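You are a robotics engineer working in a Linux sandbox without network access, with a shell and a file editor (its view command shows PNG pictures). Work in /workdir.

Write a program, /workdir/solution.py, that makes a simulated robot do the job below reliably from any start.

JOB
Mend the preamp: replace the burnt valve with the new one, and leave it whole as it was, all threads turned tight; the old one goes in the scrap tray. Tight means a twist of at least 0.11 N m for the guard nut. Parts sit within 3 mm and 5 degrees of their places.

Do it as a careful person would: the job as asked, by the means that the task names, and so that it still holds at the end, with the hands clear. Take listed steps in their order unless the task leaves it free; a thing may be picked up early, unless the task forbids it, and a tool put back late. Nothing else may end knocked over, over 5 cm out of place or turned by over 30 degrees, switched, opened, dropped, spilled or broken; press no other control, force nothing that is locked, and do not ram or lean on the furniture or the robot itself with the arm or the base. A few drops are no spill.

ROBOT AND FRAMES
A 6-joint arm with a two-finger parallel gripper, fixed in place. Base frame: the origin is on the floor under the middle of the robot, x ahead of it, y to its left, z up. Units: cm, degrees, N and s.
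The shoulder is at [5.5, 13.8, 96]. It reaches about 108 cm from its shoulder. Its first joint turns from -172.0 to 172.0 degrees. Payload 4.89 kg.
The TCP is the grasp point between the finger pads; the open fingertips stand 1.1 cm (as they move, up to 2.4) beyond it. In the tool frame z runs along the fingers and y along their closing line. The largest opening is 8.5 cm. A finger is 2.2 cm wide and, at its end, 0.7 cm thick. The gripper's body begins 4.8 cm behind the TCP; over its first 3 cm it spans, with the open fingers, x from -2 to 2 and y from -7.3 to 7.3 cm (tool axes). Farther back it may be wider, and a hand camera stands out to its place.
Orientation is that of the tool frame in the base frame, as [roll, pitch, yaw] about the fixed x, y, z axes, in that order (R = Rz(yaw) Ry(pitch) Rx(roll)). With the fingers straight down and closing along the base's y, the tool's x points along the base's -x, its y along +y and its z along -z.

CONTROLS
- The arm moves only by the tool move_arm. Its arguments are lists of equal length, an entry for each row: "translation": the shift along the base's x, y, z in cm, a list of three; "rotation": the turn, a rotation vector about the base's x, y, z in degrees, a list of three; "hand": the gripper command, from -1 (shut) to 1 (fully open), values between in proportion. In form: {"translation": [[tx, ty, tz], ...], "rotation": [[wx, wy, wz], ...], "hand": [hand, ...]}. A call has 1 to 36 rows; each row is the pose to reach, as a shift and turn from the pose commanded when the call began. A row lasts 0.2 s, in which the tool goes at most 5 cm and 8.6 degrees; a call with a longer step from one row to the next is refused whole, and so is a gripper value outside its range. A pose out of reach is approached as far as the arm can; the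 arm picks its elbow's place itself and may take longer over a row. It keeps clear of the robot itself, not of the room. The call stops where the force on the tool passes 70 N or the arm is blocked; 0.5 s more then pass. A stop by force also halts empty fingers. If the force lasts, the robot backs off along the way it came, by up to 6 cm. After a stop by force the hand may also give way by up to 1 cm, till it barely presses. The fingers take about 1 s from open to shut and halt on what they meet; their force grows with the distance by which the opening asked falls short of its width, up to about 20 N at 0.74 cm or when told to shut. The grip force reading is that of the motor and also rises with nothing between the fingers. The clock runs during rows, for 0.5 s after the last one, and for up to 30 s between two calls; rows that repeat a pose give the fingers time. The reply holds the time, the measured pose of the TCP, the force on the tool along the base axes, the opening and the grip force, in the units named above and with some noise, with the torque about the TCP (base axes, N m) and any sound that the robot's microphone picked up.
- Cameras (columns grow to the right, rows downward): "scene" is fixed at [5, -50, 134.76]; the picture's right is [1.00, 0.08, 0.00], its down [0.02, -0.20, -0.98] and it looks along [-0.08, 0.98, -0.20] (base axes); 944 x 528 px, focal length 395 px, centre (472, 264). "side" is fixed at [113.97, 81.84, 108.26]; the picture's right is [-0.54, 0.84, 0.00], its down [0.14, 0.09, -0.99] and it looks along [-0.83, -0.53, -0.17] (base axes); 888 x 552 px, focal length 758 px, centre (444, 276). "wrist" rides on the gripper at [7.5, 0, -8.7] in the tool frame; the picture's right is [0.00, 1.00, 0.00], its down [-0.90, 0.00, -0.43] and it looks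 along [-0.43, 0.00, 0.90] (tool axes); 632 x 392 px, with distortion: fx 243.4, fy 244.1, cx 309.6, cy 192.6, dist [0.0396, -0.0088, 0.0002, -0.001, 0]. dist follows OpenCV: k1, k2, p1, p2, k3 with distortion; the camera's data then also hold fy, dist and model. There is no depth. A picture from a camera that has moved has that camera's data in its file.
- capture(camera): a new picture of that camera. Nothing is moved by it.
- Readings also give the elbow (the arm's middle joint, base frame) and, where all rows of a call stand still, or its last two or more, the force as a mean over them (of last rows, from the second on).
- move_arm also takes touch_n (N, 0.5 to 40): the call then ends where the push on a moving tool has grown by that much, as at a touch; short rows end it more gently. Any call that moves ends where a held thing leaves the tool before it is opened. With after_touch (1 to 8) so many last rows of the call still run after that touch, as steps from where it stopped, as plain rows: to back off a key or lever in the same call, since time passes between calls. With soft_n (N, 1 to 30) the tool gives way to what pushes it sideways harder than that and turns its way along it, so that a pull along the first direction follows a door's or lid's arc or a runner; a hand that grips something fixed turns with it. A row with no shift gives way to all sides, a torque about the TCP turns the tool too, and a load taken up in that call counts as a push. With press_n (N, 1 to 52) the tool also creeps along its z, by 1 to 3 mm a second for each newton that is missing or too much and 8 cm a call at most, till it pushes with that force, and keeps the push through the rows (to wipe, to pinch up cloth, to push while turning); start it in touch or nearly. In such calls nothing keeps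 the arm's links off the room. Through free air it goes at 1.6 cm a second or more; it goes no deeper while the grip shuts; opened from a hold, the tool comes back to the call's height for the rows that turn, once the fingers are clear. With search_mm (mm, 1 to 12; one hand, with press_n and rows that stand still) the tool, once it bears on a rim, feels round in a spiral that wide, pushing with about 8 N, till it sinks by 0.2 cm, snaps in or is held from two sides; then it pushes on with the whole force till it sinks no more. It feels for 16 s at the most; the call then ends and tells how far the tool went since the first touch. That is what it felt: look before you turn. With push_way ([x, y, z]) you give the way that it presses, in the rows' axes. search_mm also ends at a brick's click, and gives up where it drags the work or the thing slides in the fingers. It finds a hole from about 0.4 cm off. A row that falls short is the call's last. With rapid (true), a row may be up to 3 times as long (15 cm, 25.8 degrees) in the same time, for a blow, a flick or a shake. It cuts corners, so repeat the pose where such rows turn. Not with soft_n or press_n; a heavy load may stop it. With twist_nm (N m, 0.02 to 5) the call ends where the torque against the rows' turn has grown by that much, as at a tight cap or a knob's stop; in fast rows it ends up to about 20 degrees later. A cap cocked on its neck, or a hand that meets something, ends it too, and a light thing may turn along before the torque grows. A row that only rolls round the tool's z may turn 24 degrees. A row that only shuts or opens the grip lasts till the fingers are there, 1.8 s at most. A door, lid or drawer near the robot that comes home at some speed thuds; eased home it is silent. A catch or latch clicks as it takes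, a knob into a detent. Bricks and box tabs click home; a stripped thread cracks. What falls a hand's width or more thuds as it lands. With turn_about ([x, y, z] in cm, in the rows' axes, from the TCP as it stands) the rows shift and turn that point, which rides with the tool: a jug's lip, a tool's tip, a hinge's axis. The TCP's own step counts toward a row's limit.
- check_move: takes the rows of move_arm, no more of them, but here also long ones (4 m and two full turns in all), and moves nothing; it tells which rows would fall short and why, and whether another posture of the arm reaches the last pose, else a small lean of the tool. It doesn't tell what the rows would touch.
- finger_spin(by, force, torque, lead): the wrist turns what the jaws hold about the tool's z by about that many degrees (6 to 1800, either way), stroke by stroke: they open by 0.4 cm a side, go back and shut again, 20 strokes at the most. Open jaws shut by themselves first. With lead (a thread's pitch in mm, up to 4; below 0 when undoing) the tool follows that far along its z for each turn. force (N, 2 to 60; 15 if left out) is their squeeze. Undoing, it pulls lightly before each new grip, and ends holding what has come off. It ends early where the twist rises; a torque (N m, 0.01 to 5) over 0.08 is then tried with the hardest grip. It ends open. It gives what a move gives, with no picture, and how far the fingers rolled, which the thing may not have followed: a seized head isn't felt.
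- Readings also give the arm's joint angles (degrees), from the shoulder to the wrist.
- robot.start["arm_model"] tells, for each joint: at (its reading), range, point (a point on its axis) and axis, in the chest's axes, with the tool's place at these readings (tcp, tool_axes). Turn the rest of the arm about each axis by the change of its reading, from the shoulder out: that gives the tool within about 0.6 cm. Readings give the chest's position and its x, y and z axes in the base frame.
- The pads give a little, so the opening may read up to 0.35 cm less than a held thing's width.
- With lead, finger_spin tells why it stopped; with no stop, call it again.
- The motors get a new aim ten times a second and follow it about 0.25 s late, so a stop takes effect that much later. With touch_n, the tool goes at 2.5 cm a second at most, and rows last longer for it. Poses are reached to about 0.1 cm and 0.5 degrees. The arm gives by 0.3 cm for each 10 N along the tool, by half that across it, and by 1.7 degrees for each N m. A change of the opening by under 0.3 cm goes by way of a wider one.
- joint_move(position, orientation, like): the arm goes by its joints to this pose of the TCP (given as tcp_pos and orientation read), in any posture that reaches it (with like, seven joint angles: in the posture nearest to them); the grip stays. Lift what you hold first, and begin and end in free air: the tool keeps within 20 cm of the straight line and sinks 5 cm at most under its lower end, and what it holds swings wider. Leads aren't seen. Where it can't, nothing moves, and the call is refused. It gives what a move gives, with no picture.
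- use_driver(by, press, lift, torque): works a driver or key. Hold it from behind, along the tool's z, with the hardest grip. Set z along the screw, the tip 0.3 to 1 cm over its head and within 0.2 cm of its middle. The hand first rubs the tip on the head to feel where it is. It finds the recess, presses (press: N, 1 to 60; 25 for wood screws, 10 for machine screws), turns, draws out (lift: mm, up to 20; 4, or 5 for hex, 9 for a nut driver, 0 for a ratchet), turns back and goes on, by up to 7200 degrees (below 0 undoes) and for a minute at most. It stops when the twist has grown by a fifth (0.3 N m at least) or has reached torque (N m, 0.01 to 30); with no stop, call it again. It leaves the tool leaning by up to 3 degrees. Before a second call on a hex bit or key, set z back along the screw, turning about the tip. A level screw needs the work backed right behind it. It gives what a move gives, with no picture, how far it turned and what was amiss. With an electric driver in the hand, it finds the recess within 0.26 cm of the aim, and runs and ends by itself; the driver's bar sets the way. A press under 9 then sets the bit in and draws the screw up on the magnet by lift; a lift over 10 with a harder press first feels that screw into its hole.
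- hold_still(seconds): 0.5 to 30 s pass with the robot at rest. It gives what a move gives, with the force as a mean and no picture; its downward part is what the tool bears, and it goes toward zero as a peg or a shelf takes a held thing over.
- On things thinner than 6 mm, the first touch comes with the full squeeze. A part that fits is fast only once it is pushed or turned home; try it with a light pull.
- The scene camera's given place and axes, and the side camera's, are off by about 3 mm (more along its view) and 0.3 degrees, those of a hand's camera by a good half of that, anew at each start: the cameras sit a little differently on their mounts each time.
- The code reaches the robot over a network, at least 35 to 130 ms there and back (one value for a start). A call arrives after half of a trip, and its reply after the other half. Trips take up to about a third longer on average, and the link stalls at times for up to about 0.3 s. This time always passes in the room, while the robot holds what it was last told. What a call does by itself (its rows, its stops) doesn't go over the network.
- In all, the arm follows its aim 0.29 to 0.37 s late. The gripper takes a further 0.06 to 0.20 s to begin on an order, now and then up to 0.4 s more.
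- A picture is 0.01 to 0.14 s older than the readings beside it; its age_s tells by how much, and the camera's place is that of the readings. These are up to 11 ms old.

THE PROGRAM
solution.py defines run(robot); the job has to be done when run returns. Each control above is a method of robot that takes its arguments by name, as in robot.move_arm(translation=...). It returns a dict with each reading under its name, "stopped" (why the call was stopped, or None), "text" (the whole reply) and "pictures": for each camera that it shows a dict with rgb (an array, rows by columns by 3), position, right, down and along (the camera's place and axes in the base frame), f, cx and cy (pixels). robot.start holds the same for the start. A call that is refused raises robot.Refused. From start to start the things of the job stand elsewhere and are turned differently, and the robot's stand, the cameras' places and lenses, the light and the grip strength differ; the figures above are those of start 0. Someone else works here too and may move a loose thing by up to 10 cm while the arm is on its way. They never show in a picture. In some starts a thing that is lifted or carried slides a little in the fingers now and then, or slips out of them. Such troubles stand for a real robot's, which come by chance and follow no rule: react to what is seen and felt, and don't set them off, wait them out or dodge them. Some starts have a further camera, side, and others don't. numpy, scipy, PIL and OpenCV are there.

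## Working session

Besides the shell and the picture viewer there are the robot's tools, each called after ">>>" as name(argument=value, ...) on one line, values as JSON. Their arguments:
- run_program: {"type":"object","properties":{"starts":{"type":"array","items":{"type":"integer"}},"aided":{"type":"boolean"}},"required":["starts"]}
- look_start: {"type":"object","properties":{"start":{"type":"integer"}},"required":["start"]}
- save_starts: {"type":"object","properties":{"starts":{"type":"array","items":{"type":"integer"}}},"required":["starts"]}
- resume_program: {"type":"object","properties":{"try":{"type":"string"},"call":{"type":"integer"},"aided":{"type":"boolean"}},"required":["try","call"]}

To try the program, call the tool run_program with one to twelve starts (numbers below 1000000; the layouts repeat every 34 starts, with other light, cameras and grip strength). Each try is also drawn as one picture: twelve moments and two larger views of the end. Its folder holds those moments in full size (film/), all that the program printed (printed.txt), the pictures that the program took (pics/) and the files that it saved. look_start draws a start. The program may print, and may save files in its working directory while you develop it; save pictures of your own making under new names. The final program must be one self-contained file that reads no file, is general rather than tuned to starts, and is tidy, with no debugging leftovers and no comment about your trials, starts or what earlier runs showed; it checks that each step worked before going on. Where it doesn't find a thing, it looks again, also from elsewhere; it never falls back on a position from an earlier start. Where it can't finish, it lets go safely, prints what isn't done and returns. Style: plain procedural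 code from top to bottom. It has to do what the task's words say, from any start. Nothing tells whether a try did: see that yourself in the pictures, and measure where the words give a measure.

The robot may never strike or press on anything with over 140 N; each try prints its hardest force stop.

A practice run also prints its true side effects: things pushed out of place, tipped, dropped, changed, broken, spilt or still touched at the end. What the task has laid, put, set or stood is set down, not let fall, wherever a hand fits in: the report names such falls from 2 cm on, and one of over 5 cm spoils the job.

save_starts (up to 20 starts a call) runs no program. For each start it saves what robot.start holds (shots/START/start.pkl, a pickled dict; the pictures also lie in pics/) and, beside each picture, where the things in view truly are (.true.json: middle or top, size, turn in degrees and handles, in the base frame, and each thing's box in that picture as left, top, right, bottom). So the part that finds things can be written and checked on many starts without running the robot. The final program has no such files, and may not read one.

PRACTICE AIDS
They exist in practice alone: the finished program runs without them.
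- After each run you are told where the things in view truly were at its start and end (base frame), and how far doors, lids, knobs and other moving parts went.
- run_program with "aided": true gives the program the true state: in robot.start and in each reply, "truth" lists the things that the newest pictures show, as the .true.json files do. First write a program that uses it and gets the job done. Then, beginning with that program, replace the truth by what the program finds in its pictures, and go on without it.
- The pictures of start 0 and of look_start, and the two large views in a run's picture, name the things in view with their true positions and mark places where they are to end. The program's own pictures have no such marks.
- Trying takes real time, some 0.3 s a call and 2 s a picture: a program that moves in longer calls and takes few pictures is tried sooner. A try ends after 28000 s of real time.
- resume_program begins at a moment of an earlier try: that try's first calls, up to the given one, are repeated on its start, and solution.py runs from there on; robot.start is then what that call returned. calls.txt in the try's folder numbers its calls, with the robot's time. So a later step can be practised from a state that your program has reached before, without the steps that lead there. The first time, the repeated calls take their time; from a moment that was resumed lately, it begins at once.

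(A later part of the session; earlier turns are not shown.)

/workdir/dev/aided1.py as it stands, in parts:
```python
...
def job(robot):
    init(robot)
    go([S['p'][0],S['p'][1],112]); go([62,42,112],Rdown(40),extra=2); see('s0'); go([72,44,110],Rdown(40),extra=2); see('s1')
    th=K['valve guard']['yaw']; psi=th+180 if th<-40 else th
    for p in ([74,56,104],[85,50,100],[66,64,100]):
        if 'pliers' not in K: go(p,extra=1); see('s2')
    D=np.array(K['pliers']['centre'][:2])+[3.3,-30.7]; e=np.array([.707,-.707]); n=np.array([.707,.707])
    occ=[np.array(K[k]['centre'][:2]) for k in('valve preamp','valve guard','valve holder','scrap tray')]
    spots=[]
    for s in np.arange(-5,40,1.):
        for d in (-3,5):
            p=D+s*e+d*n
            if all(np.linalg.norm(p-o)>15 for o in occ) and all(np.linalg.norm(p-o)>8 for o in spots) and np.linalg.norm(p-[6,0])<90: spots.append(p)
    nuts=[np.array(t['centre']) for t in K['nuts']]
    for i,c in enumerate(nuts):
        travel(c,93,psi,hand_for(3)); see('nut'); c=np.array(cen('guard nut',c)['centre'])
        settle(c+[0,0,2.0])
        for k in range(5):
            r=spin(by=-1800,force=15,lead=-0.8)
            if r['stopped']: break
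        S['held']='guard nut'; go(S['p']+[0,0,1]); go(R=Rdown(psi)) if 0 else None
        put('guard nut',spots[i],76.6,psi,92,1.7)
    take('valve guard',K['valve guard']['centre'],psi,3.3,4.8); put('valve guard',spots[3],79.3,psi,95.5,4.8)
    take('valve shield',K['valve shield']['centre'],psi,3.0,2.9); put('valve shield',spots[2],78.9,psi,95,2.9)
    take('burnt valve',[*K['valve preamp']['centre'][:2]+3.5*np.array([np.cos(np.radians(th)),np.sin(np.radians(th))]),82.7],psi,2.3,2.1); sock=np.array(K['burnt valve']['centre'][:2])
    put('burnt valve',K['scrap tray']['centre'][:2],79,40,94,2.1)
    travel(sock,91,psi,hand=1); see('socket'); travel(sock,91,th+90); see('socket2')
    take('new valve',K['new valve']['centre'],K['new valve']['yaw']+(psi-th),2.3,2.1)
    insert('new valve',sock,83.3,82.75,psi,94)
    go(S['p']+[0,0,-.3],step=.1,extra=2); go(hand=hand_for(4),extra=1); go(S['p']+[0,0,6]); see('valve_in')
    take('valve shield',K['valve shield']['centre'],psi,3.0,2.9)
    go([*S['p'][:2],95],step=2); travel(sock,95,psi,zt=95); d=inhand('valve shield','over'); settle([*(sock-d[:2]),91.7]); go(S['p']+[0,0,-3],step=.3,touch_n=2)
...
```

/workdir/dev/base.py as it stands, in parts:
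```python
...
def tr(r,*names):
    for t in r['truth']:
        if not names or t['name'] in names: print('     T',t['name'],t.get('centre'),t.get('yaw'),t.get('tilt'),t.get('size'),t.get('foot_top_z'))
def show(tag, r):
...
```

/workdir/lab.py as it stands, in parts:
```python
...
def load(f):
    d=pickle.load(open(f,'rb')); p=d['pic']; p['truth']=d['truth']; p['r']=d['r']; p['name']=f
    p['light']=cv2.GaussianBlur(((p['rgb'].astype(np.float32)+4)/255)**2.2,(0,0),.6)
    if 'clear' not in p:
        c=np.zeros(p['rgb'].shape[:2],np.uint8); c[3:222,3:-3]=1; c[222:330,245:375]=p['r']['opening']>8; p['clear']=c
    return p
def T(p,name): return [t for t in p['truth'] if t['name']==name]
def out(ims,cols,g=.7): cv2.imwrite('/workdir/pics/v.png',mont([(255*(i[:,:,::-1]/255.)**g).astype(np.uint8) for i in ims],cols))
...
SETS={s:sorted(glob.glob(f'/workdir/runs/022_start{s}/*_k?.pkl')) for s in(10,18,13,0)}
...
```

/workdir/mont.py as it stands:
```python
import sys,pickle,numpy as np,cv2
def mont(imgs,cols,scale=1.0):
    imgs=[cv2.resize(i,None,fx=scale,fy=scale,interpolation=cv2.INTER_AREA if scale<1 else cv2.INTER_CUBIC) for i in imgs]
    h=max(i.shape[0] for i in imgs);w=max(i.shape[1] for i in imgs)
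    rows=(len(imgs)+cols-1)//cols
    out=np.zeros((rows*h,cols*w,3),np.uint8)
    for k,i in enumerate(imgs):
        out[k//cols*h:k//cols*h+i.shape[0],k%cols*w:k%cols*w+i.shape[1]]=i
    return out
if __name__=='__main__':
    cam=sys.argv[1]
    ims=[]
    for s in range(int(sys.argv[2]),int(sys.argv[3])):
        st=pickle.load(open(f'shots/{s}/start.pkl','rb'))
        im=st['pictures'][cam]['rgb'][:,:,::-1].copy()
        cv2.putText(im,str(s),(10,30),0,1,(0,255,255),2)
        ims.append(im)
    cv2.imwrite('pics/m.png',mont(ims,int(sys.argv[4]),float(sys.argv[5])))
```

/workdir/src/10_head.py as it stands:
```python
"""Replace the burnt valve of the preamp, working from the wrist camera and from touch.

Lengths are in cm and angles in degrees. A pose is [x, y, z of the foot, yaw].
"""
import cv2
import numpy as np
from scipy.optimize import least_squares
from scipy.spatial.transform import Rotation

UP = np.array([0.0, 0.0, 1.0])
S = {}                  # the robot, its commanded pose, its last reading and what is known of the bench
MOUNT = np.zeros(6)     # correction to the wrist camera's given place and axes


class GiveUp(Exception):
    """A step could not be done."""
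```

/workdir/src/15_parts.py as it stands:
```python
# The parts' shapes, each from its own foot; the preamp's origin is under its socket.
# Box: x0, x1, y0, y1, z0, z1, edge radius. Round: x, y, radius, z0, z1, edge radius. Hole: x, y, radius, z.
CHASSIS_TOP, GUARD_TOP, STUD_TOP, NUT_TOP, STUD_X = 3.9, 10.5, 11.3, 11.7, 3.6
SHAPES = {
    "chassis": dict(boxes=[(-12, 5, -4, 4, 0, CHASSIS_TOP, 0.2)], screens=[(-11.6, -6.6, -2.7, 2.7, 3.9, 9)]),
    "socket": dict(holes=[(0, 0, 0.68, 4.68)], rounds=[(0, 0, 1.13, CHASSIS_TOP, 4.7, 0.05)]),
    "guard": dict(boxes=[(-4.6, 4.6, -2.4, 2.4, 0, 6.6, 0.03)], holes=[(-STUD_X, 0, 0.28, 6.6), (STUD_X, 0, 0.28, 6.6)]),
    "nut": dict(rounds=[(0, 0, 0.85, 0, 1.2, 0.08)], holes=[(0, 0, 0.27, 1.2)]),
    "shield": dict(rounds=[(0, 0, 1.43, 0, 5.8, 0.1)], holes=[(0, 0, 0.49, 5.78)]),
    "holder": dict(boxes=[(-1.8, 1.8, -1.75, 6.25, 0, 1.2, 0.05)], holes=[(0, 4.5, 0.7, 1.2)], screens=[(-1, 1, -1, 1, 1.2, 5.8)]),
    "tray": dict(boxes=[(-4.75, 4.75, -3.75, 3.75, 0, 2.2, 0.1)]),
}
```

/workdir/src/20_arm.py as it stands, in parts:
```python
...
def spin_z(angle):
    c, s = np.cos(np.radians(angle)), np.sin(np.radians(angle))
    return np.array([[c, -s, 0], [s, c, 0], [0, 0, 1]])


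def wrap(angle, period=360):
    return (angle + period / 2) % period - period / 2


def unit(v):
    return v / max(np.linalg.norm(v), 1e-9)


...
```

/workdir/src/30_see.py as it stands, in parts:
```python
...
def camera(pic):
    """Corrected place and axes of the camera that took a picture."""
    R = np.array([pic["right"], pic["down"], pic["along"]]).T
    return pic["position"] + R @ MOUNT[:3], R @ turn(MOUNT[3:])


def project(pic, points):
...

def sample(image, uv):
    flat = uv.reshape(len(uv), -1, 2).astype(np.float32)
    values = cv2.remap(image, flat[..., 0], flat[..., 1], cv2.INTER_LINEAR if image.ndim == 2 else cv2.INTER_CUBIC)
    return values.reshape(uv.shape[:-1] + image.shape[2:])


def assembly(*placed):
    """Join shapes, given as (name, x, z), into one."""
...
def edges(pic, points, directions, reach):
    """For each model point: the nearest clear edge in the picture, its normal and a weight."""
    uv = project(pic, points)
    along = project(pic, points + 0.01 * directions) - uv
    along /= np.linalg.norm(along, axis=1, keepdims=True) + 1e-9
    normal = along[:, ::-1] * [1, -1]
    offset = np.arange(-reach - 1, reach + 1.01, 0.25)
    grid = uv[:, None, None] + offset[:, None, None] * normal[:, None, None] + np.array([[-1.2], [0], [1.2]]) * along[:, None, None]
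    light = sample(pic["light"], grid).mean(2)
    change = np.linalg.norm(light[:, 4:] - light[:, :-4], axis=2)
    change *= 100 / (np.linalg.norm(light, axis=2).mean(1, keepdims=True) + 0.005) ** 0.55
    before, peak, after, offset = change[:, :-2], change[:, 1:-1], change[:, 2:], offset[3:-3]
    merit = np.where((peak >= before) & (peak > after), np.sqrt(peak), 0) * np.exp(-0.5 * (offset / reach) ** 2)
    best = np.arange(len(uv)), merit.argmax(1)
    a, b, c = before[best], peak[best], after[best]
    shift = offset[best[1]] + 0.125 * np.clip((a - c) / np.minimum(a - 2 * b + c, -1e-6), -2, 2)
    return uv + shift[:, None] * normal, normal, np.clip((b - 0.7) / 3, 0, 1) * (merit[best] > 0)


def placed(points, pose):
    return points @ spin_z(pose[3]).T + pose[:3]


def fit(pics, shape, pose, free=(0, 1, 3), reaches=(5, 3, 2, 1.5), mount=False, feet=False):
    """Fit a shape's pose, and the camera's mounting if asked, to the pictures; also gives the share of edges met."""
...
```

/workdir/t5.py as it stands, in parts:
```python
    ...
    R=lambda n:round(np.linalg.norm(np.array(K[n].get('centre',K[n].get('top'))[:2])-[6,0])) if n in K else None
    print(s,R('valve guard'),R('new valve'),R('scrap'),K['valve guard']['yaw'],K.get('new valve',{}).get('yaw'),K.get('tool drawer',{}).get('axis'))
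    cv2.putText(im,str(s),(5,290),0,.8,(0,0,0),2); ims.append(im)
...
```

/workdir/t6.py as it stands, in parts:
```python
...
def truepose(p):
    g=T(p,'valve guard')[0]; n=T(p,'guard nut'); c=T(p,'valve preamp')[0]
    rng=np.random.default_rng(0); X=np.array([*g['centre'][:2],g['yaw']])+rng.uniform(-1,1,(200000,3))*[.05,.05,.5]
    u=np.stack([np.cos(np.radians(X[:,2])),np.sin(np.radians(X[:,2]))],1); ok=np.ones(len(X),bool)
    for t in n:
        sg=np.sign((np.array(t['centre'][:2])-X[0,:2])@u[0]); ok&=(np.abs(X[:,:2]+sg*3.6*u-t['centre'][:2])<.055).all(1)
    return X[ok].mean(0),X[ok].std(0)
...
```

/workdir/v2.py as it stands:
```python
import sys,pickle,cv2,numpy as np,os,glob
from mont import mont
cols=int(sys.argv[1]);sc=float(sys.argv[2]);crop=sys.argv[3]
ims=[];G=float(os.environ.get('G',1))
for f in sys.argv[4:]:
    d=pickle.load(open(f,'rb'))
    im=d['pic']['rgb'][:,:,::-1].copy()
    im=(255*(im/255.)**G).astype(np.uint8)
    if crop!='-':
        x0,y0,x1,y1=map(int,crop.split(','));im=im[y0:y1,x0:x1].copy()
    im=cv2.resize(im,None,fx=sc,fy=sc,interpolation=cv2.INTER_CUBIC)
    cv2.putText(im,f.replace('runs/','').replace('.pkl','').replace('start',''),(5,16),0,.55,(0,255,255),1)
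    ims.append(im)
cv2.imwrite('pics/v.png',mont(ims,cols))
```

```bash
cd /workdir; cat > t7.py <<'E'
from lab import *
M=pickle.load(open('pics/M.pkl','rb'))
P={s:[load(f) for f in fs] for s,fs in SETS.items()}
def resid(label):
    shape=assembly(('chassis',0,0),('guard',0,3.9),('nut',-3.6,10.5),('nut',3.6,10.5)); rows=[]; sc=[]
    for s,pics in P.items():
        MOUNT[:]=M[s][0]; q,c=fit(pics,shape,M[s][1],reaches=(2,1.5),mount=True); sc.append(np.median(np.abs(S['dbg'][1]))); found,left=S['dbg']; k=0
        for p,pts,uv,n,w in found:
            eye=(camera(p)[0]-q[:3])@spin_z(q[3]); d=np.linalg.norm(eye-pts,axis=1)
            for i in range(len(pts)):
                x,y,z=pts[i]
                if z<4: lab='ch+y' if y>3.7 else 'ch-y' if y<-3.7 else 'ch+x' if x>0 else 'ch-x'; o=np.array([0,np.sign(y),0]) if abs(y)>3.7 else np.array([np.sign(x),0,0])
                elif z<11: lab='gy' if abs(y)>2.3 else 'gx' if abs(x)>4.4 else 'gh'; o=np.array([0,np.sign(y),0]) if abs(y)>2.3 else np.array([np.sign(x),0,0])
                else: o=np.array([x-3.6*np.sign(x),y,0]); lab='nut' if np.linalg.norm(o)>.5 else 'hole'; o=unit(o)
                g=(project(p,placed(pts[i]+.01*o,q))-project(p,placed(pts[i],q)))@n[i]/.01
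                ang=np.degrees(np.arctan2((pts[i]-eye)@o,eye[2]-z))
                if w[i]>.5: rows.append((lab,ang,-left[k+i]/g))
            k+=len(pts)
    print(label,np.mean(sc).round(3))
    for lab in sorted(set(r[0] for r in rows)):
        A=np.array([r[1:] for r in rows if r[0]==lab])
        print('  ',lab,' '.join(f"[{a}:{np.median(A[m,1]):.3f}±{1.48*np.median(np.abs(A[m,1]-np.median(A[m,1]))):.3f} n{m.sum()}]" for a in range(-10,50,10) for m in [(A[:,0]>=a)&(A[:,0]<a+10)] if m.sum()>10))
resid('base')
SHAPES['chassis']['boxes']=[(-11.98,4.98,-3.98,3.98,0,3.9,.2)]
SHAPES['guard']['boxes']=[(-4.6,4.6,-2.4,2.4,0,6.6,.0)]
resid('b')
E
python3 t7.py
```

```text
base 0.255
   ch+x [0:-0.008±0.017 n231] [10:-0.031±0.022 n136]
   ch+y [0:-0.000±0.030 n474] [10:-0.020±0.020 n1730] [20:-0.057±0.034 n27]
   ch-x [20:-0.002±0.042 n52] [30:-0.003±0.017 n56] [40:-0.006±0.011 n12]
   ch-y [0:-0.011±0.024 n1993] [10:-0.021±0.020 n851]
   gx [0:-0.002±0.024 n270] [10:0.017±0.018 n381] [20:0.024±0.026 n113] [30:0.045±0.020 n95] [40:0.040±0.009 n28]
   gy [0:0.004±0.026 n1922] [10:0.001±0.019 n859] [20:0.006±0.009 n408] [30:0.029±0.024 n303]
   hole [-10:0.032±0.034 n283] [0:0.014±0.048 n382] [10:-0.003±0.062 n226] [20:-0.005±0.067 n146] [30:-0.005±0.049 n64]
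   nut [0:-0.027±0.029 n1320] [10:-0.014±0.033 n736] [20:0.004±0.030 n471] [30:0.017±0.026 n224] [40:0.019±0.013 n50]
b 0.215
   ch+x [0:-0.000±0.017 n230] [10:-0.017±0.024 n137]
   ch+y [0:0.012±0.027 n538] [10:-0.003±0.019 n1661] [20:-0.017±0.033 n25]
   ch-x [20:0.009±0.037 n51] [30:0.015±0.024 n55] [40:0.024±0.012 n12]
   ch-y [0:-0.001±0.022 n2064] [10:-0.008±0.021 n791]
   gx [0:-0.012±0.027 n271] [10:0.003±0.018 n378] [20:0.006±0.022 n114] [30:0.026±0.018 n87] [40:0.023±0.009 n36]
   gy [0:-0.003±0.026 n1922] [10:-0.004±0.019 n858] [20:0.004±0.010 n408] [30:0.012±0.019 n303]
   hole [-10:0.027±0.034 n286] [0:0.016±0.049 n383] [10:-0.004±0.066 n232] [20:-0.004±0.063 n148] [30:-0.004±0.045 n63]
   nut [0:-0.027±0.028 n1318] [10:-0.012±0.028 n734] [20:0.004±0.027 n469] [30:0.014±0.027 n227] [40:0.021±0.017 n50]
```

```bash
cd /workdir; sed -i 's/boxes=\[(-12, 5, -4, 4, 0, CHASSIS_TOP, 0.2)\]/boxes=[(-11.99, 4.99, -3.99, 3.99, 0, CHASSIS_TOP, 0.25)]/; s/(-4.6, 4.6, -2.4, 2.4, 0, 6.6, 0.03)/(-4.6, 4.6, -2.4, 2.4, 0, 6.61, 0)/; s/(0, 0, 0.85, 0, 1.2, 0.08)/(0, 0, 0.82, 0, 1.2, 0.01)/; s/(0, 0, 0.27, 1.2)/(0, 0, 0.28, 1.2)/' src/15_parts.py
cat > t8.py <<'E'
from lab import *
import collections
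fs=sorted(glob.glob('runs/021*/001_s0.pkl')+glob.glob('runs/021*/002_pre_valve.pkl')+glob.glob('runs/018*/[sv]?.pkl')+glob.glob('runs/022*/*survey*.pkl')+glob.glob('runs/022*/*k[0167].pkl')+glob.glob('runs/020*/*left_nut.pkl')+glob.glob('runs/009_start0/d?.pkl')+glob.glob('runs/014_start0/d?.pkl')+glob.glob('runs/006_start0/d[345].pkl'))
D=collections.defaultdict(list)
for f in fs:
    p=load(f); L=np.log(cv2.GaussianBlur(p['rgb'].astype(np.float32),(0,0),1)+4); F=np.dstack([L[...,0]-L[...,1],L[...,1]-L[...,2],L[...,1]])
    m=(p['clear']>0)&(F[...,0]>.08)&(F[...,0]<.45)&(F[...,1]>.25)&(F[...,1]<.9); m&=F[...,2]>np.median(F[...,2][m]); wood=np.median(F[m],0); D['wood'].append(wood)
    def put(lab,t,loc,z=None):
        P=placed(np.array(loc,float),[*t['centre'][:2],t['foot_top_z'][0],t['yaw']]); uv=project(p,P)[None]
        ok=sample(p['clear'],uv)[0]>0
        for v in sample(F,uv)[0][ok]: D[lab].append(v-wood)
    for t in p['truth']:
        n=t['name']
        if n=='valve preamp': put('chassis',t,[(x,-3,3.9) for x in(-1.5,2,6)])
        if n=='valve guard': put('guard',t,[(0,0,6.6),(1,1,6.6),(-1,-1,6.6)])
        if n=='guard nut': put('nut',t,[(.5,0,1.2),(-.5,0,1.2),(0,.5,1.2),(0,-.5,1.2)])
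        if n=='valve holder': put('holder',t,[(1.1,.5,1.2),(-1.1,.5,1.2),(1.2,3.3,1.2),(-1.2,3.3,1.2)])
        if n=='scrap tray': put('tray',t,[(0,0,.4),(2,1,.4),(-2,-1,.4)])
        if n=='valve shield' and ('009' in f or '006' in f): put('shield',t,[(.9,0,5.8),(-.9,0,5.8),(0,.9,5.8),(0,-.9,5.8)])
for k,v in D.items(): print(k,len(v),'\n',np.percentile(v,[3,15,50,85,97],axis=0).T)
E
python3 t8.py; G=0.7 python3 v2.py 6 0.8 150,10,470,330 runs/009_start0/d{0,1,2,3,4,5,6,7,8}.pkl runs/014_start0/d{0,1,2}.pkl runs/021_start{1,5,9}/{002_pre_valve,003_pre2_valve,006_up,010_above}.pkl
```

```text
wood 93 
 [[0.221 0.238 0.263 0.285 0.295]
 [0.537 0.549 0.595 0.613 0.619]
 [4.589 4.645 4.758 4.858 4.949]]
chassis 213 
 [[-0.204  0.209  0.467  0.629  0.743]
 [-0.431 -0.377 -0.322 -0.276 -0.228]
 [-2.069 -1.678 -1.417 -1.179 -0.861]]
shield 36 
 [[-0.284 -0.24  -0.21  -0.192 -0.17 ]
 [-0.557 -0.517 -0.419 -0.38  -0.348]
 [-1.327 -1.16  -0.726 -0.246 -0.101]]
holder 317 
 [[-0.195 -0.188 -0.177 -0.164 -0.153]
 [-0.368 -0.347 -0.335 -0.32  -0.309]
 [-0.084  0.089  0.169  0.233  0.293]]
tray 135 
 [[-0.797 -0.769 -0.731 -0.675 -0.609]
 [-0.851 -0.818 -0.784 -0.762 -0.738]
 [-1.211 -1.043 -0.708 -0.622 -0.517]]
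guard 183 
 [[-0.233 -0.216 -0.195 -0.176 -0.165]
 [-0.475 -0.452 -0.424 -0.387 -0.356]
 [-1.666 -1.513 -1.317 -1.136 -0.739]]
nut 477 
 [[-0.082 -0.027  0.043  0.081  0.117]
 [ 0.058  0.246  0.448  0.648  0.802]
 [-1.269 -1.066 -0.822 -0.358  0.197]]
```

View /workdir/pics/v.png

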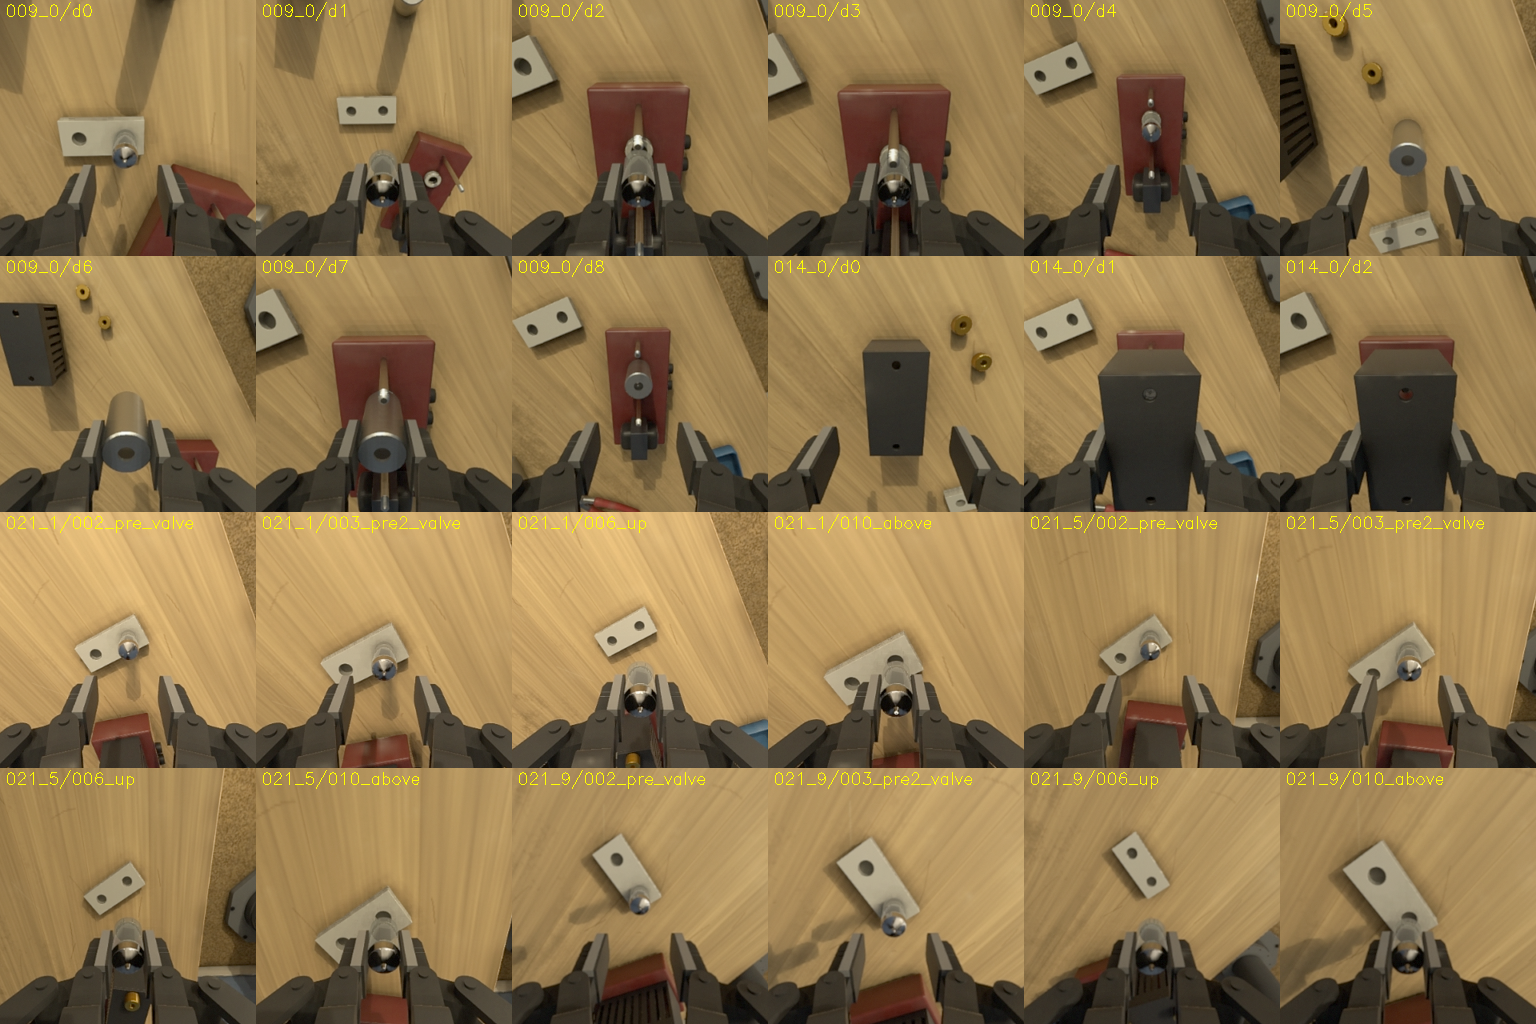

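```bash
cd /workdir; grep -i inhand runs/021_start*/printed.txt | cut -c1-150 | head; cat > src/40_find.py <<'E'

# ---------------------------------------------------------------- finding things

def develop(pic, clear):
    """Add to a picture its linear light, its tones against the bench's wood, and the mask of what the hand leaves in view."""
    rgb = pic["rgb"].astype(np.float32) + 4
    red, green, blue = np.log(cv2.GaussianBlur(rgb, (0, 0), 0.8)).transpose(2, 0, 1)
    tones = np.dstack([red - green, green - blue, green])
    wood = (clear > 0) & (np.abs(tones[..., 0] - 0.26) < 0.18) & (np.abs(tones[..., 1] - 0.58) < 0.3)
    if wood.sum() > 2000:
        S["wood"] = np.median(tones[wood & (green >= np.median(green[wood]))], 0)
    return dict(pic, clear=clear, tones=tones - S["wood"], light=cv2.GaussianBlur((rgb / 255) ** 2.2, (0, 0), 0.6))


def coloured(pic, colour):
    low, high = np.array(COLOURS[colour]).T
    return (((pic["tones"] > low) & (pic["tones"] < high)).all(2) & (pic["clear"] > 0)).astype(np.float32)


def level_grid(centre, half, cell):
    """Points of a level square round the centre; rows follow y and columns x."""
    x, y = np.meshgrid(*[np.arange(-half, half + cell / 2, cell)] * 2)
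    return np.dstack([x, y, 0 * x]) + centre


def patches(pic, name, bench, count=3):
    """Poses at which a patch of the thing's colour and size shows in a picture, best first."""
    colour, length, width, height, middle = LOOKS[name]
    cell = min(0.3, width / 8)
    place, R = camera(pic)
    drop = place[2] - bench - height
    grid = level_grid(place + drop * (R[:, 2] * [0.6, 0.6, 0] - UP), min(1.2 * drop, 50), cell)
    mask = sample(coloured(pic, colour), project(pic, grid))
    stamp = level_grid(np.zeros(3), cell * np.ceil((np.hypot(length, width) / 2 + 1) / cell), cell)
    yaws, scores = np.arange(0, 180, 6) if length > width else [0], []
    for yaw in yaws:
        x, y, _ = np.abs(stamp @ spin_z(yaw)).transpose(2, 0, 1)
        beyond = np.maximum(x - length / 2, y - width / 2) if length > width else np.hypot(x, y) - width / 2
        inside, band = beyond < 0, (beyond > 0) & (beyond < 1)
        scores.append(cv2.filter2D(mask, -1, np.float32(inside / inside.sum() - band / band.sum()), borderType=cv2.BORDER_CONSTANT))
    score, best, poses = np.max(scores, 0), np.argmax(scores, 0), []
    for _ in range(count):
        at = np.unravel_index(score.argmax(), score.shape)
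        if score[at] < 0.15:
            break
        for yaw in yaws[best[at]] + np.array([0, 180] if middle.any() else [0]):
            poses.append(np.r_[grid[at] - height * UP - spin_z(yaw) @ middle, yaw])
        score[np.linalg.norm(grid - grid[at], axis=2) < width] = 0
    return poses


def bare_hole(pic, pose):
    """How plain the holder's top is round the hole that the pose takes for the empty one."""
    angle = np.arange(24) * np.pi / 12
    ring = np.stack([1.05 * np.cos(angle), HOLE_SPACING + 1.05 * np.sin(angle), 1.2 + 0 * angle], 1)
    return -sample(pic["tones"], project(pic, placed(ring, pose))[None])[0].std(0).sum()

E
cat >> src/15_parts.py <<'E'
HOLE_SPACING = 4.5
# Ranges of log(red/green), log(green/blue) and log(green), each less that of the bench's wood.
COLOURS = {
    "red": ((0.15, 2), (-0.8, -0.1), (-3, -0.3)),
    "blue": ((-2, -0.5), (-2, -0.55), (-2, 0.3)),
    "pale": ((-0.28, -0.1), (-0.5, -0.22), (-0.5, 1)),
    "dark": ((-0.32, -0.1), (-0.65, -0.25), (-3, -0.55)),
    "steel": ((-0.38, -0.12), (-0.75, -0.27), (-2, 1)),
    "brass": ((-0.2, 0.25), (0.15, 2), (-2, 1)),
    "wood": ((-0.09, 0.09), (-0.16, 0.12), (-1.0, 0.4)),
}
# The face by which a thing is spotted: colour, length, width, height, and its middle from the thing's origin.
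LOOKS = {
    "preamp": ("red", 17, 8, CHASSIS_TOP, np.array([-3.5, 0, 0])),
    "guard": ("dark", 9.2, 4.8, 6.6, np.zeros(3)),
    "shield": ("steel", 2.9, 2.9, 5.8, np.zeros(3)),
    "nut": ("brass", 1.7, 1.7, 1.2, np.zeros(3)),
    "holder": ("pale", 8, 3.6, 1.2, np.array([HOLE_SPACING / 2, 0, 0])),
    "tray": ("blue", 9.5, 7.5, 1.6, np.zeros(3)),
}

E
python3 - <<'E'
s=open('/workdir/src/15_parts.py').read()
s=s.replace('''    "holder": dict(boxes=[(-1.8, 1.8, -1.75, 6.25, 0, 1.2, 0.05)], holes=[(0, 4.5, 0.7, 1.2)], screens''','''    "holder": dict(boxes=[(-1.75, 6.25, -1.8, 1.8, 0, 1.2, 0.05)], holes=[(HOLE_SPACING, 0, 0.7, 1.2)], screens''').replace("HOLE_SPACING = 4.5\n","").replace("SHAPES = {","HOLE_SPACING = 4.5\nSHAPES = {")
open('/workdir/src/15_parts.py','w').write(s)
s=open('/workdir/src/40_find.py').read()
s=s.replace("[1.05 * np.cos(angle), HOLE_SPACING + 1.05 * np.sin(angle)","[HOLE_SPACING + 1.05 * np.cos(angle), 1.05 * np.sin(angle)")
open('/workdir/src/40_find.py','w').write(s)
s=open('/workdir/lab.py').read()
s=s.replace("""    p['light']=cv2.GaussianBlur(((p['rgb'].astype(np.float32)+4)/255)**2.2,(0,0),.6)\n""","").replace("    return p\ndef T","    return develop(p,p['clear'])\ndef T")
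open('/workdir/lab.py','w').write(s)
E
cat > t9.py <<'E'
from lab import *
closed=assembly(('chassis',0,0),('guard',0,3.9),('nut',-3.6,10.5),('nut',3.6,10.5))
fs=sorted(glob.glob('runs/021*/001_s0.pkl')+glob.glob('runs/018*/s0.pkl')+glob.glob('runs/022*/*survey*.pkl'))
for f in fs:
    p=load(f); t=time.time(); g=T(p,'valve guard')[0]; res=[]
    for b in (66,72,78,84):
        for q in patches(p,'preamp',b,1):
            q,sc=fit([p],closed,q,(0,1,2,3),(6,4,3,2,1.5),feet=True); res.append((sc,b,q))
    res.sort(key=lambda r:-r[0]); e=lambda q:np.r_[q[:3]-[*g['centre'][:2],76],wrap(q[3]-g['yaw'])].round(1)
    wrong=[r[0] for r in res if np.abs(e(r[2])[:2]).max()>1.2]
    s=f'{f[5:-4]:24s} pre {res[0][0]:.2f} {res[0][1]} {e(res[0][2])} wrong {max(wrong+[0]):.2f} {time.time()-t:.1f}s'
    for nm,tn in(('holder','new valve'),('tray','scrap tray')):
        sh=assembly((nm,0,0)); r=[fit([p],sh,q,reaches=(4,3,2,1.5),feet=True) for q in patches(p,nm,76)]
        if nm=='holder': r=[(q,c+bare_hole(p,q)) for q,c in r]
        r.sort(key=lambda r:-r[1]); tt=T(p,tn)
        s+=f' | {nm} '+' '.join(f"{c:.2f}@{np.linalg.norm(q[:2]-tt[0]['centre'][:2]) if tt else -1:.1f}" for q,c in r[:3])
    print(s)
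E
python3 t9.py
```

```text
runs/021_start9/printed.txt:   inhand 121.0 above new valve [-0.1   0.02  2.56] 0 w 2.07 39.6 
018_start11/s0           pre 0.57 78 [ -4.8   4.4   0.5 176.4] wrong 0.57 3.6s | holder 0.61@0.4 0.39@4.6 0.04@35.2 | tray 0.77@0.2
018_start13/s0           pre 0.73 72 [-0.2 -0.  -1.1  0.5] wrong 0.57 3.6s | holder 0.59@0.7 0.23@4.0 -0.10@48.9 | tray 0.86@0.1
018_start16/s0           pre 0.41 66 [ -4.7   4.  -13.1 179.3] wrong 0.41 2.6s | holder 0.85@0.4 0.58@8.7 0.48@4.2 | tray 0.76@0.4 0.45@48.3
018_start2/s0            pre 0.35 78 [-0.4 -1.3  0.  -8.5] wrong 0.35 3.6s | holder 0.70@0.3 0.35@46.7 0.27@3.3 | tray 0.71@0.3
018_start4/s0            pre 0.43 78 [ -4.3   5.3   0.4 178. ] wrong 0.43 3.6s | holder 0.59@0.5 0.19@4.1 -0.05@52.7 | tray 0.69@0.5
018_start7/s0            pre 0.45 78 [ -5.3   5.1   1.3 178. ] wrong 0.45 3.6s | holder 0.62@3.8 0.47@0.8 0.21@4.4 | tray 0.80@0.1
021_start0/001_s0        pre 0.43 78 [  -2.     5.9    2.8 -177.9] wrong 0.43 3.7s | holder 0.87@0.3 0.43@3.7 0.38@0.7 | tray 0.78@0.2
021_start1/001_s0        pre 0.63 78 [ 0.   0.  -0.4 -0.9] wrong 0.50 3.5s | holder 0.59@0.4 0.51@3.2 0.43@4.6 | tray 0.75@0.2
021_start12/001_s0       pre 0.76 78 [-0.   0.  -0.5 -0.3] wrong 0.61 3.2s | holder 0.74@0.3 0.39@3.6 0.24@0.9 | tray 0.78@0.0 0.53@43.4
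021_start15/001_s0       pre 0.64 78 [-1.  -0.7  1.5  0.5] wrong 0.58 3.4s | holder 0.59@4.7 0.29@8.2 0.28@0.9 | tray 0.70@0.2
021_start17/001_s0       pre 0.46 78 [ -6.1   3.8   2.  175.4] wrong 0.46 3.7s | holder 0.48@1.0 0.30@3.2 0.16@4.5 | tray 0.87@0.5
021_start3/001_s0        pre 0.47 78 [-0.3 -0.5 -0.3 -4.6] wrong 0.43 3.7s | holder 0.53@0.4 0.37@4.2 0.07@46.9 | tray 0.77@0.2
021_start5/001_s0        pre 0.48 78 [-0.7 -0.9  1.6 -0.8] wrong 0.42 3.4s | holder 0.57@0.5 0.43@4.3 0.02@50.3 | tray 0.70@0.3
021_start6/001_s0        pre 0.61 72 [  -5.5    3.9   -1.5 -179.8] wrong 0.61 3.4s | holder 0.57@0.7 0.04@4.5 -0.03@48.6 | tray 0.86@0.3
021_start8/001_s0        pre 0.75 78 [ 0.3  0.1 -0.3 -0.7] wrong 0.52 3.4s | holder 0.78@4.3 0.51@5.2 0.32@8.7 | tray 0.67@0.3
021_start9/001_s0        pre 0.54 78 [-0.5 -1.   2.1  0.7] wrong 0.41 3.2s | holder 0.95@0.3 0.59@4.8 0.51@3.4 | tray 0.79@-1.0
022_start0/001_survey22  pre 0.47 78 [-0.4 -2.6  2.8  0.5] wrong 0.47 3.1s | holder 0.95@0.1 0.64@5.0 0.58@3.3 | tray 0.28@-1.0
022_start0/002_survey45  pre 0.38 78 [-2.8 -1.3  5.2 -3.8] wrong 0.38 3.0s | holder 0.70@0.6 0.56@5.2 0.28@3.5 | tray 0.85@0.1 0.36@61.4
022_start10/001_survey22 pre 0.50 66 [ 3.5  3.8 -8.9 -3.1] wrong 0.50 3.1s | holder 0.68@4.2 0.64@0.3 0.52@59.5 | tray 0.65@-1.0
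022_start10/002_survey45 pre 0.53 72 [-0.1 -0.7 -1.2 -0.3] wrong 0.50 2.9s | holder 0.59@2.9 0.44@0.9 0.36@26.1 | tray 0.87@0.2
022_start13/001_survey22 pre 0.66 78 [-0.8 -1.   1.1  0.2] wrong 0.41 3.3s | holder 0.57@0.4 0.57@3.8 0.46@52.1 | tray 0.71@0.2
022_start13/002_survey45 pre 0.85 78 [ 0.3 -0.3 -0.3  0.2] wrong 0.59 3.5s | holder 0.48@16.7 0.44@18.5 0.39@19.0 | tray 0.64@0.1
022_start18/001_survey22 pre 0.38 72 [ 1.3  2.5 -4.4  3.6] wrong 0.38 3.3s | holder 0.93@0.4 0.55@4.9 0.49@62.4 | tray 0.41@-1.0
022_start18/002_survey45 pre 0.60 78 [ 0.2 -0.  -0.4  2.4] wrong 0.34 2.9s | holder 0.54@0.5 0.39@16.8 0.36@4.2 | tray 0.84@-1.0
```

```bash
cd /workdir; python3 - <<'E'
s=open('/workdir/src/30_see.py').read()
s=s.replace("np.clip((b - 0.7) / 3, 0, 1)","np.clip((b - 2) / 4, 0, 1)")
s=s.replace('''def sample(image''','''def ray(pic, uv):
    """Direction of sight through a pixel, scaled to drop by one."""
    xy = (np.array(uv) - [pic["cx"], pic["cy"]]) / [pic["f"], pic["fy"]]
    s = xy @ xy
    direction = camera(pic)[1] @ np.r_[xy / (1 + s * (pic["dist"][0] + s * pic["dist"][1])), 1]
    return direction / max(-direction[2], 0.05)


def sample(image''')
open('/workdir/src/30_see.py','w').write(s)
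s=open('/workdir/src/40_find.py').read()
s=s.replace("poses.append(np.r_[grid[at] - height * UP - spin_z(yaw) @ middle, yaw])","poses.append((score[at], np.r_[grid[at] - height * UP - spin_z(yaw) @ middle, yaw]))")
s=s.replace('''def bare_hole''','''def share(pic, colour, points, pose):
    """The part of these points of a thing that show this colour."""
    return sample(coloured(pic, colour), project(pic, placed(np.array(points, float), pose))[None]).mean()


def closed_preamps(pic):
    """Poses of the preamp, with their merit, from each two brass spots that could be its nuts."""
    mask = cv2.morphologyEx(coloured(pic, "brass").astype(np.uint8), cv2.MORPH_CLOSE, np.ones((3, 3)))
    _, _, stats, centres = cv2.connectedComponentsWithStats(mask)
    spots = [ray(pic, centres[k]) for k in np.argsort(-stats[:, 4])[1:15] if stats[k, 4] >= 8]
    lid = [(x, y, GUARD_TOP) for x in (-1.5, 0, 1.5) for y in (-1.5, 0, 1.5)]
    deck = [(x, y, CHASSIS_TOP) for x in range(-11, 5) for y in (-3.3, 3.3)]
    found = []
    for a, b in permutations(spots, 2):
        drop = 2 * STUD_X / np.linalg.norm(b - a)
        pose = np.r_[camera(pic)[0] + drop * (a + b) / 2 - (NUT_TOP - 0.2) * UP, np.degrees(np.arctan2(b[1] - a[1], b[0] - a[0]))]
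        if 10 < drop < 70 and share(pic, "dark", lid, pose) > 0.6:
            pose, merit = fit([pic], assembly(*CLOSED), pose, free=(0, 1, 2, 3), reaches=(3, 2, 1.5))
            found.append((merit + share(pic, "red", deck, pose), pose))
    return found


def bare_hole''')
open('/workdir/src/40_find.py','w').write(s)
s=open('/workdir/src/10_head.py').read()
s=s.replace("import cv2","from itertools import permutations\n\nimport cv2")
open('/workdir/src/10_head.py','w').write(s)
s=open('/workdir/src/15_parts.py').read()
s=s.replace("# Ranges of",'''CLOSED = [("chassis", 0, 0), ("guard", 0, CHASSIS_TOP), ("nut", -STUD_X, GUARD_TOP), ("nut", STUD_X, GUARD_TOP)]
# Ranges of''').replace("(0.15, 2), (-2, 1))","(0.13, 2), (-2, 1))")
open('/workdir/src/15_parts.py','w').write(s)
E
cat > t9.py <<'E'
from lab import *
fs=sorted(glob.glob('runs/021*/001_s0.pkl')+glob.glob('runs/018*/s0.pkl')+glob.glob('runs/022*/*survey*.pkl')+glob.glob('runs/022*/*k0.pkl')+glob.glob('runs/018*/v0.pkl'))
for f in fs:
    p=load(f); t=time.time(); g=T(p,'valve guard')[0]; res=closed_preamps(p)
    res.sort(key=lambda r:-r[0]); e=lambda q:np.r_[q[:3]-[*g['centre'][:2],76],wrap(q[3]-g['yaw'])].round(1)
    s=f'{f[5:-4]:22s} '+(f'{res[0][0]:.2f} {e(res[0][1])} next {np.round([r[0] for r in res[1:3]],2)}' if res else 'none')
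    for nm,tn in(('holder','new valve'),('tray','scrap tray')):
        sh=assembly((nm,0,0)); r=[(c,)+fit([p],sh,q,reaches=(4,3,2,1.5),feet=True) for c,q in patches(p,nm,76,2)]
        r=[(c,q,m,bare_hole(p,q) if nm=='holder' else 0) for c,q,m in r]
        r.sort(key=lambda r:-r[0]-r[2]-r[3]); tt=T(p,tn)
        s+=f' | '+' '.join(f"{c:.2f},{m:.2f}"+(f",{h:.2f}" if h else '')+f"@{np.linalg.norm(q[:2]-tt[0]['centre'][:2]) if tt else -1:.1f}" for c,q,m,h in r[:3])
    print(s)
E
python3 t9.py
```

```text
018_start11/s0         none | 0.75,0.63,-0.02@0.4 0.75,0.82,-0.44@4.6 0.38,0.12,-0.27@36.1 | 0.81,0.80@0.2
018_start11/v0         none | 0.78,0.92,-0.02@0.2 0.78,0.90,-0.49@4.9 0.45,0.11,-0.52@19.6 | 0.84,0.78@0.3
018_start13/s0         none | 0.73,0.78,-0.23@0.7 0.73,0.52,-0.29@4.1 0.42,0.20,-0.48@51.8 | 0.92,0.86@0.1
018_start13/v0         none | 0.79,0.87,-0.02@0.3 0.79,0.89,-0.50@4.5 0.40,0.43,-0.06@3.4 | 0.70,0.56@1.1
018_start16/s0         1.21 [ 0.  -0.2 -0.2 -0. ] next [0.76] | 0.79,0.87,-0.02@0.4 0.79,0.89,-0.49@4.6 0.39,0.23,-0.19@35.7 | 0.91,0.77@0.4 0.27,0.37@48.2
018_start16/v0         none | 0.75,0.87,-0.02@0.3 0.75,0.90,-0.55@4.6 0.39,0.56,-0.42@15.6 | 0.85,0.48@0.3
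018_start2/s0          1.45 [-0.2 -0.1 -0.1  0.2] next [1.03] | 0.79,0.73,-0.02@0.3 0.79,0.66,-0.53@4.3 0.46,0.31,-0.15@46.7 | 0.87,0.64@0.4
018_start2/v0          1.27 [-0.1 -0.  -0.2  0.4] next [1.02] | 0.76,0.87,-0.03@0.3 0.76,0.88,-0.52@4.4 0.44,0.45,-0.11@3.0 | 
018_start4/s0          1.46 [-0.1 -0.3 -0.4  0.1] next [1.02] | 0.77,0.61,-0.03@0.5 0.77,0.40,-0.29@4.1 0.41,0.30,-0.58@52.7 | 0.87,0.68@0.5
018_start4/v0          none | 0.78,0.74,-0.03@0.5 0.78,0.69,-0.50@4.2 0.42,0.47,-0.03@8.5 | 0.52,0.82@0.2
018_start7/s0          1.52 [-0.3 -0.3  0.4  0.3] next [1.2] | 0.74,0.53,-0.03@0.8 0.43,0.72,-0.06@3.7 0.74,0.38,-0.23@4.4 | 0.84,0.75@0.2
018_start7/v0          0.53 [-0.2 -0.2 -0.2  0. ] next [0.45] | 0.71,0.96,-0.02@0.2 0.71,0.93,-0.52@4.4 0.43,0.50,-0.24@2.9 | 0.31,0.16@3.5
021_start0/001_s0      1.53 [ 0.1 -0.2  0.1  0.4] next [1.12] | 0.77,0.89,-0.02@0.3 0.77,0.80,-0.44@4.9 0.37,0.44,-0.04@3.7 | 0.85,0.78@0.2
021_start1/001_s0      1.28 [ 0.1  0.  -0.5 -0.7] next [0.93] | 0.73,0.60,-0.02@0.4 0.73,0.76,-0.36@4.6 0.38,0.51,-0.07@3.2 | 0.89,0.75@0.2
021_start12/001_s0     1.38 [ 0.  -0.1 -0.1 -0.1] next [0.93] | 0.80,0.77,-0.03@0.3 0.80,0.71,-0.53@4.4 0.39,0.37,-0.06@3.6 | 0.89,0.77@0.0 0.34,0.52@43.4
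021_start15/001_s0     none | 0.71,0.87,-0.29@4.7 0.71,0.43,-0.09@0.8 0.38,0.36,-0.44@53.7 | 0.79,0.70@0.2
021_start17/001_s0     1.60 [-0.  -0.5 -0.2 -0.2] next [1.25] | 0.78,0.50,-0.02@1.0 0.78,0.59,-0.33@4.4 0.37,0.25,-0.07@3.2 | 0.89,0.84@0.5
021_start3/001_s0      1.63 [-0.1 -0.2 -0.5  0.1] next [1.27] | 0.82,0.55,-0.02@0.4 0.82,0.70,-0.37@4.2 0.40,0.42,-0.56@46.3 | 0.90,0.74@0.2
021_start5/001_s0      1.53 [-0.1 -0.2 -0.2 -0.5] next [1.21] | 0.78,0.64,-0.04@0.5 0.78,0.74,-0.33@4.3 0.41,0.41,-0.56@50.6 | 0.90,0.68@0.3
021_start6/001_s0      1.54 [-0.1 -0.1  0.   0. ] next [1.18] | 0.73,0.56,-0.02@0.7 0.73,0.34,-0.36@4.6 0.39,0.41,-0.50@48.6 | 0.87,0.84@0.3
021_start8/001_s0      1.56 [ 0.2  0.1 -0.  -0.5] next [1.14] | 0.70,0.79,-0.29@5.2 0.70,0.84,-0.57@1.0 0.38,0.38,-0.63@47.1 | 0.89,0.65@0.3
021_start9/001_s0      1.51 [-0.  -0.2 -0.2 -0.1] next [1.04] | 0.80,0.99,-0.04@0.3 0.80,0.89,-0.30@4.8 0.38,0.52,-0.05@3.5 | 0.87,0.76@-1.0
022_start0/001_survey22 1.47 [-0.1 -0.3  0.2  0.6] next [1.17] | 0.81,0.96,-0.03@0.1 0.81,0.83,-0.23@5.0 0.36,0.49,-0.26@1.4 | 0.25,0.22@-1.0
022_start0/002_survey45 1.40 [ 0.1 -0.2  0.1  0.3] next [1.01 0.52] | 0.70,0.71,-0.03@0.6 0.70,0.82,-0.32@5.2 0.32,0.49,-0.05@3.9 | 0.89,0.85@0.1 0.15,0.30@61.2
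022_start0/003_k0      1.58 [-0.  -0.2  0.   0.5] next [0.95] | 0.76,0.63,-0.02@0.4 0.76,0.66,-0.40@4.7 0.39,0.36,-0.05@3.4 | 
022_start10/001_survey22 1.18 [-0.4 -1.   0.9 -2.4] next [0.75] | 0.80,0.88,-0.20@4.2 0.80,0.93,-0.30@0.3 0.62,0.58,-0.09@59.5 | 0.84,0.66@-1.0
022_start10/002_survey45 none | 0.70,0.72,-0.20@2.9 0.70,0.67,-0.27@0.9 0.58,0.25,-0.10@32.6 | 0.87,0.80@0.2
022_start10/003_k0     1.51 [-0.1 -0.1  0.1 -0.9] next [1.12] | 0.73,0.56,-0.02@0.4 0.73,0.71,-0.38@4.6 0.40,0.22,-0.18@37.0 | 0.88,0.61@0.1 0.28,0.43@56.1
022_start13/001_survey22 1.32 [-0.9 -0.9  1.   0.9] next [1.04] | 0.79,0.90,-0.34@0.4 0.79,0.83,-0.27@3.8 0.67,0.62,-0.25@49.0 | 0.85,0.70@0.2
022_start13/002_survey45 1.78 [-0.  -0.3 -0.1  0.2] next [1.2] | 0.69,0.51,-0.06@16.8 0.69,0.63,-0.25@18.6 0.70,0.66,-0.38@1.0 | 0.87,0.59@0.1
022_start13/003_k0     1.46 [ 0.1 -0.2  0.   0.1] next [0.98] | 0.46,0.31,-0.41@39.3 0.46,0.29,-0.47@37.1 0.43,0.30,-0.70@2.1 | 0.87,0.68@0.2
022_start18/001_survey22 1.21 [-0.2 -1.   0.5 -0.3] next [0.98] | 0.84,0.94,-0.04@0.4 0.84,0.75,-0.24@4.9 0.64,0.56,-0.09@55.6 | 0.27,0.28@-1.0
022_start18/002_survey45 1.17 [-0.1 -0.3 -0.  -1.6] next [0.84] | 0.78,0.77,-0.23@0.5 0.78,0.68,-0.35@4.2 0.52,0.12,-0.05@26.3 | 0.72,0.85@-1.0
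022_start18/003_k0     1.54 [-0.  -0.1 -0.2 -0.3] next [1.05] | 0.72,0.51,-0.01@0.5 0.72,0.38,-0.50@4.3 0.35,0.13,-0.05@3.4 | 0.88,0.70@0.3
```

```bash
cd /workdir; cat > t10.py <<'E'
from lab import *
ims=[]
for f in ('018_start11/s0','018_start13/s0','018_start13/v0','018_start16/v0','021_start15/001_s0','022_start10/002_survey45'):
    p=load(f'runs/{f}.pkl'); g=T(p,'valve guard')[0]; c=project(p,np.array(g['centre'])).astype(int)
    im=p['rgb'].copy(); im[coloured(p,'brass')>0]=(0,255,0); im[p['clear']==0]//=2
    ims.append(cv2.warpAffine(im,np.array([[2.,0,125-2*c[0]],[0,2,125-2*c[1]]]),(250,250)))
M=pickle.load(open('pics/M.pkl','rb'))
for s in (2,4,7,11,16):
  for v in('v0','v1'):
    p=load(f'runs/018_start{s}/{v}.pkl'); MOUNT[:]=M[s][0]; t=T(p,'new valve')[0]; h=T(p,'valve holder')[0]
    q=np.array([*t['centre'][:2],76,h['yaw']+90]); g=placed(level_grid([2.25,0,1.2],5,.04),q); im=sample(p['rgb'],project(p,g))
    for x in range(-2,8):
        for y in range(-4,5): cv2.circle(im,(round((x+2.75)/.04),round((y+5)/.04)),1,(0,255,0),-1)
    ims.append(im)
    r,m=fit([p],assembly(('holder',0,0)),q,reaches=(4,3,2,1.5)); print(s,v,(r-q)[:3]@spin_z(q[3]),r[3]-q[3],m, (np.array(h['centre'])-q[:3])@spin_z(q[3]))
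out(ims,6)
E
python3 t10.py
```

```text
2 v0 [-0.035  0.025  0.   ] -0.09253303987819095 1.0 [ 2.247 -0.05   0.6  ]
2 v1 [-0.054  0.016  0.   ] -0.1102746516194486 0.9680851 [ 2.247 -0.05   0.6  ]
4 v0 [-0.13  -0.088  0.   ] -0.42092868375803505 0.9512195 [ 2.213 -0.055  0.6  ]
4 v1 [-0.089 -0.094  0.   ] -0.3270713115681332 1.0 [ 2.213 -0.055  0.6  ]
7 v0 [-0.148 -0.001  0.   ] 0.36796305536830687 1.0 [2.14  0.022 0.6  ]
7 v1 [-0.182  0.005  0.   ] 0.3164092079302563 1.0 [2.14  0.022 0.6  ]
11 v0 [-0.121  0.038  0.   ] 0.3830861773861045 1.0 [ 2.22  -0.006  0.6  ]
11 v1 [-0.109  0.003  0.   ] 0.4210009578984355 0.9878049 [ 2.22  -0.006  0.6  ]
16 v0 [-0.043 -0.067  0.   ] -0.05619315099894351 1.0 [2.263 0.    0.6  ]
16 v1 [-0.061 -0.067  0.   ] -0.1533522223640631 1.0 [2.263 0.    0.6  ]
```

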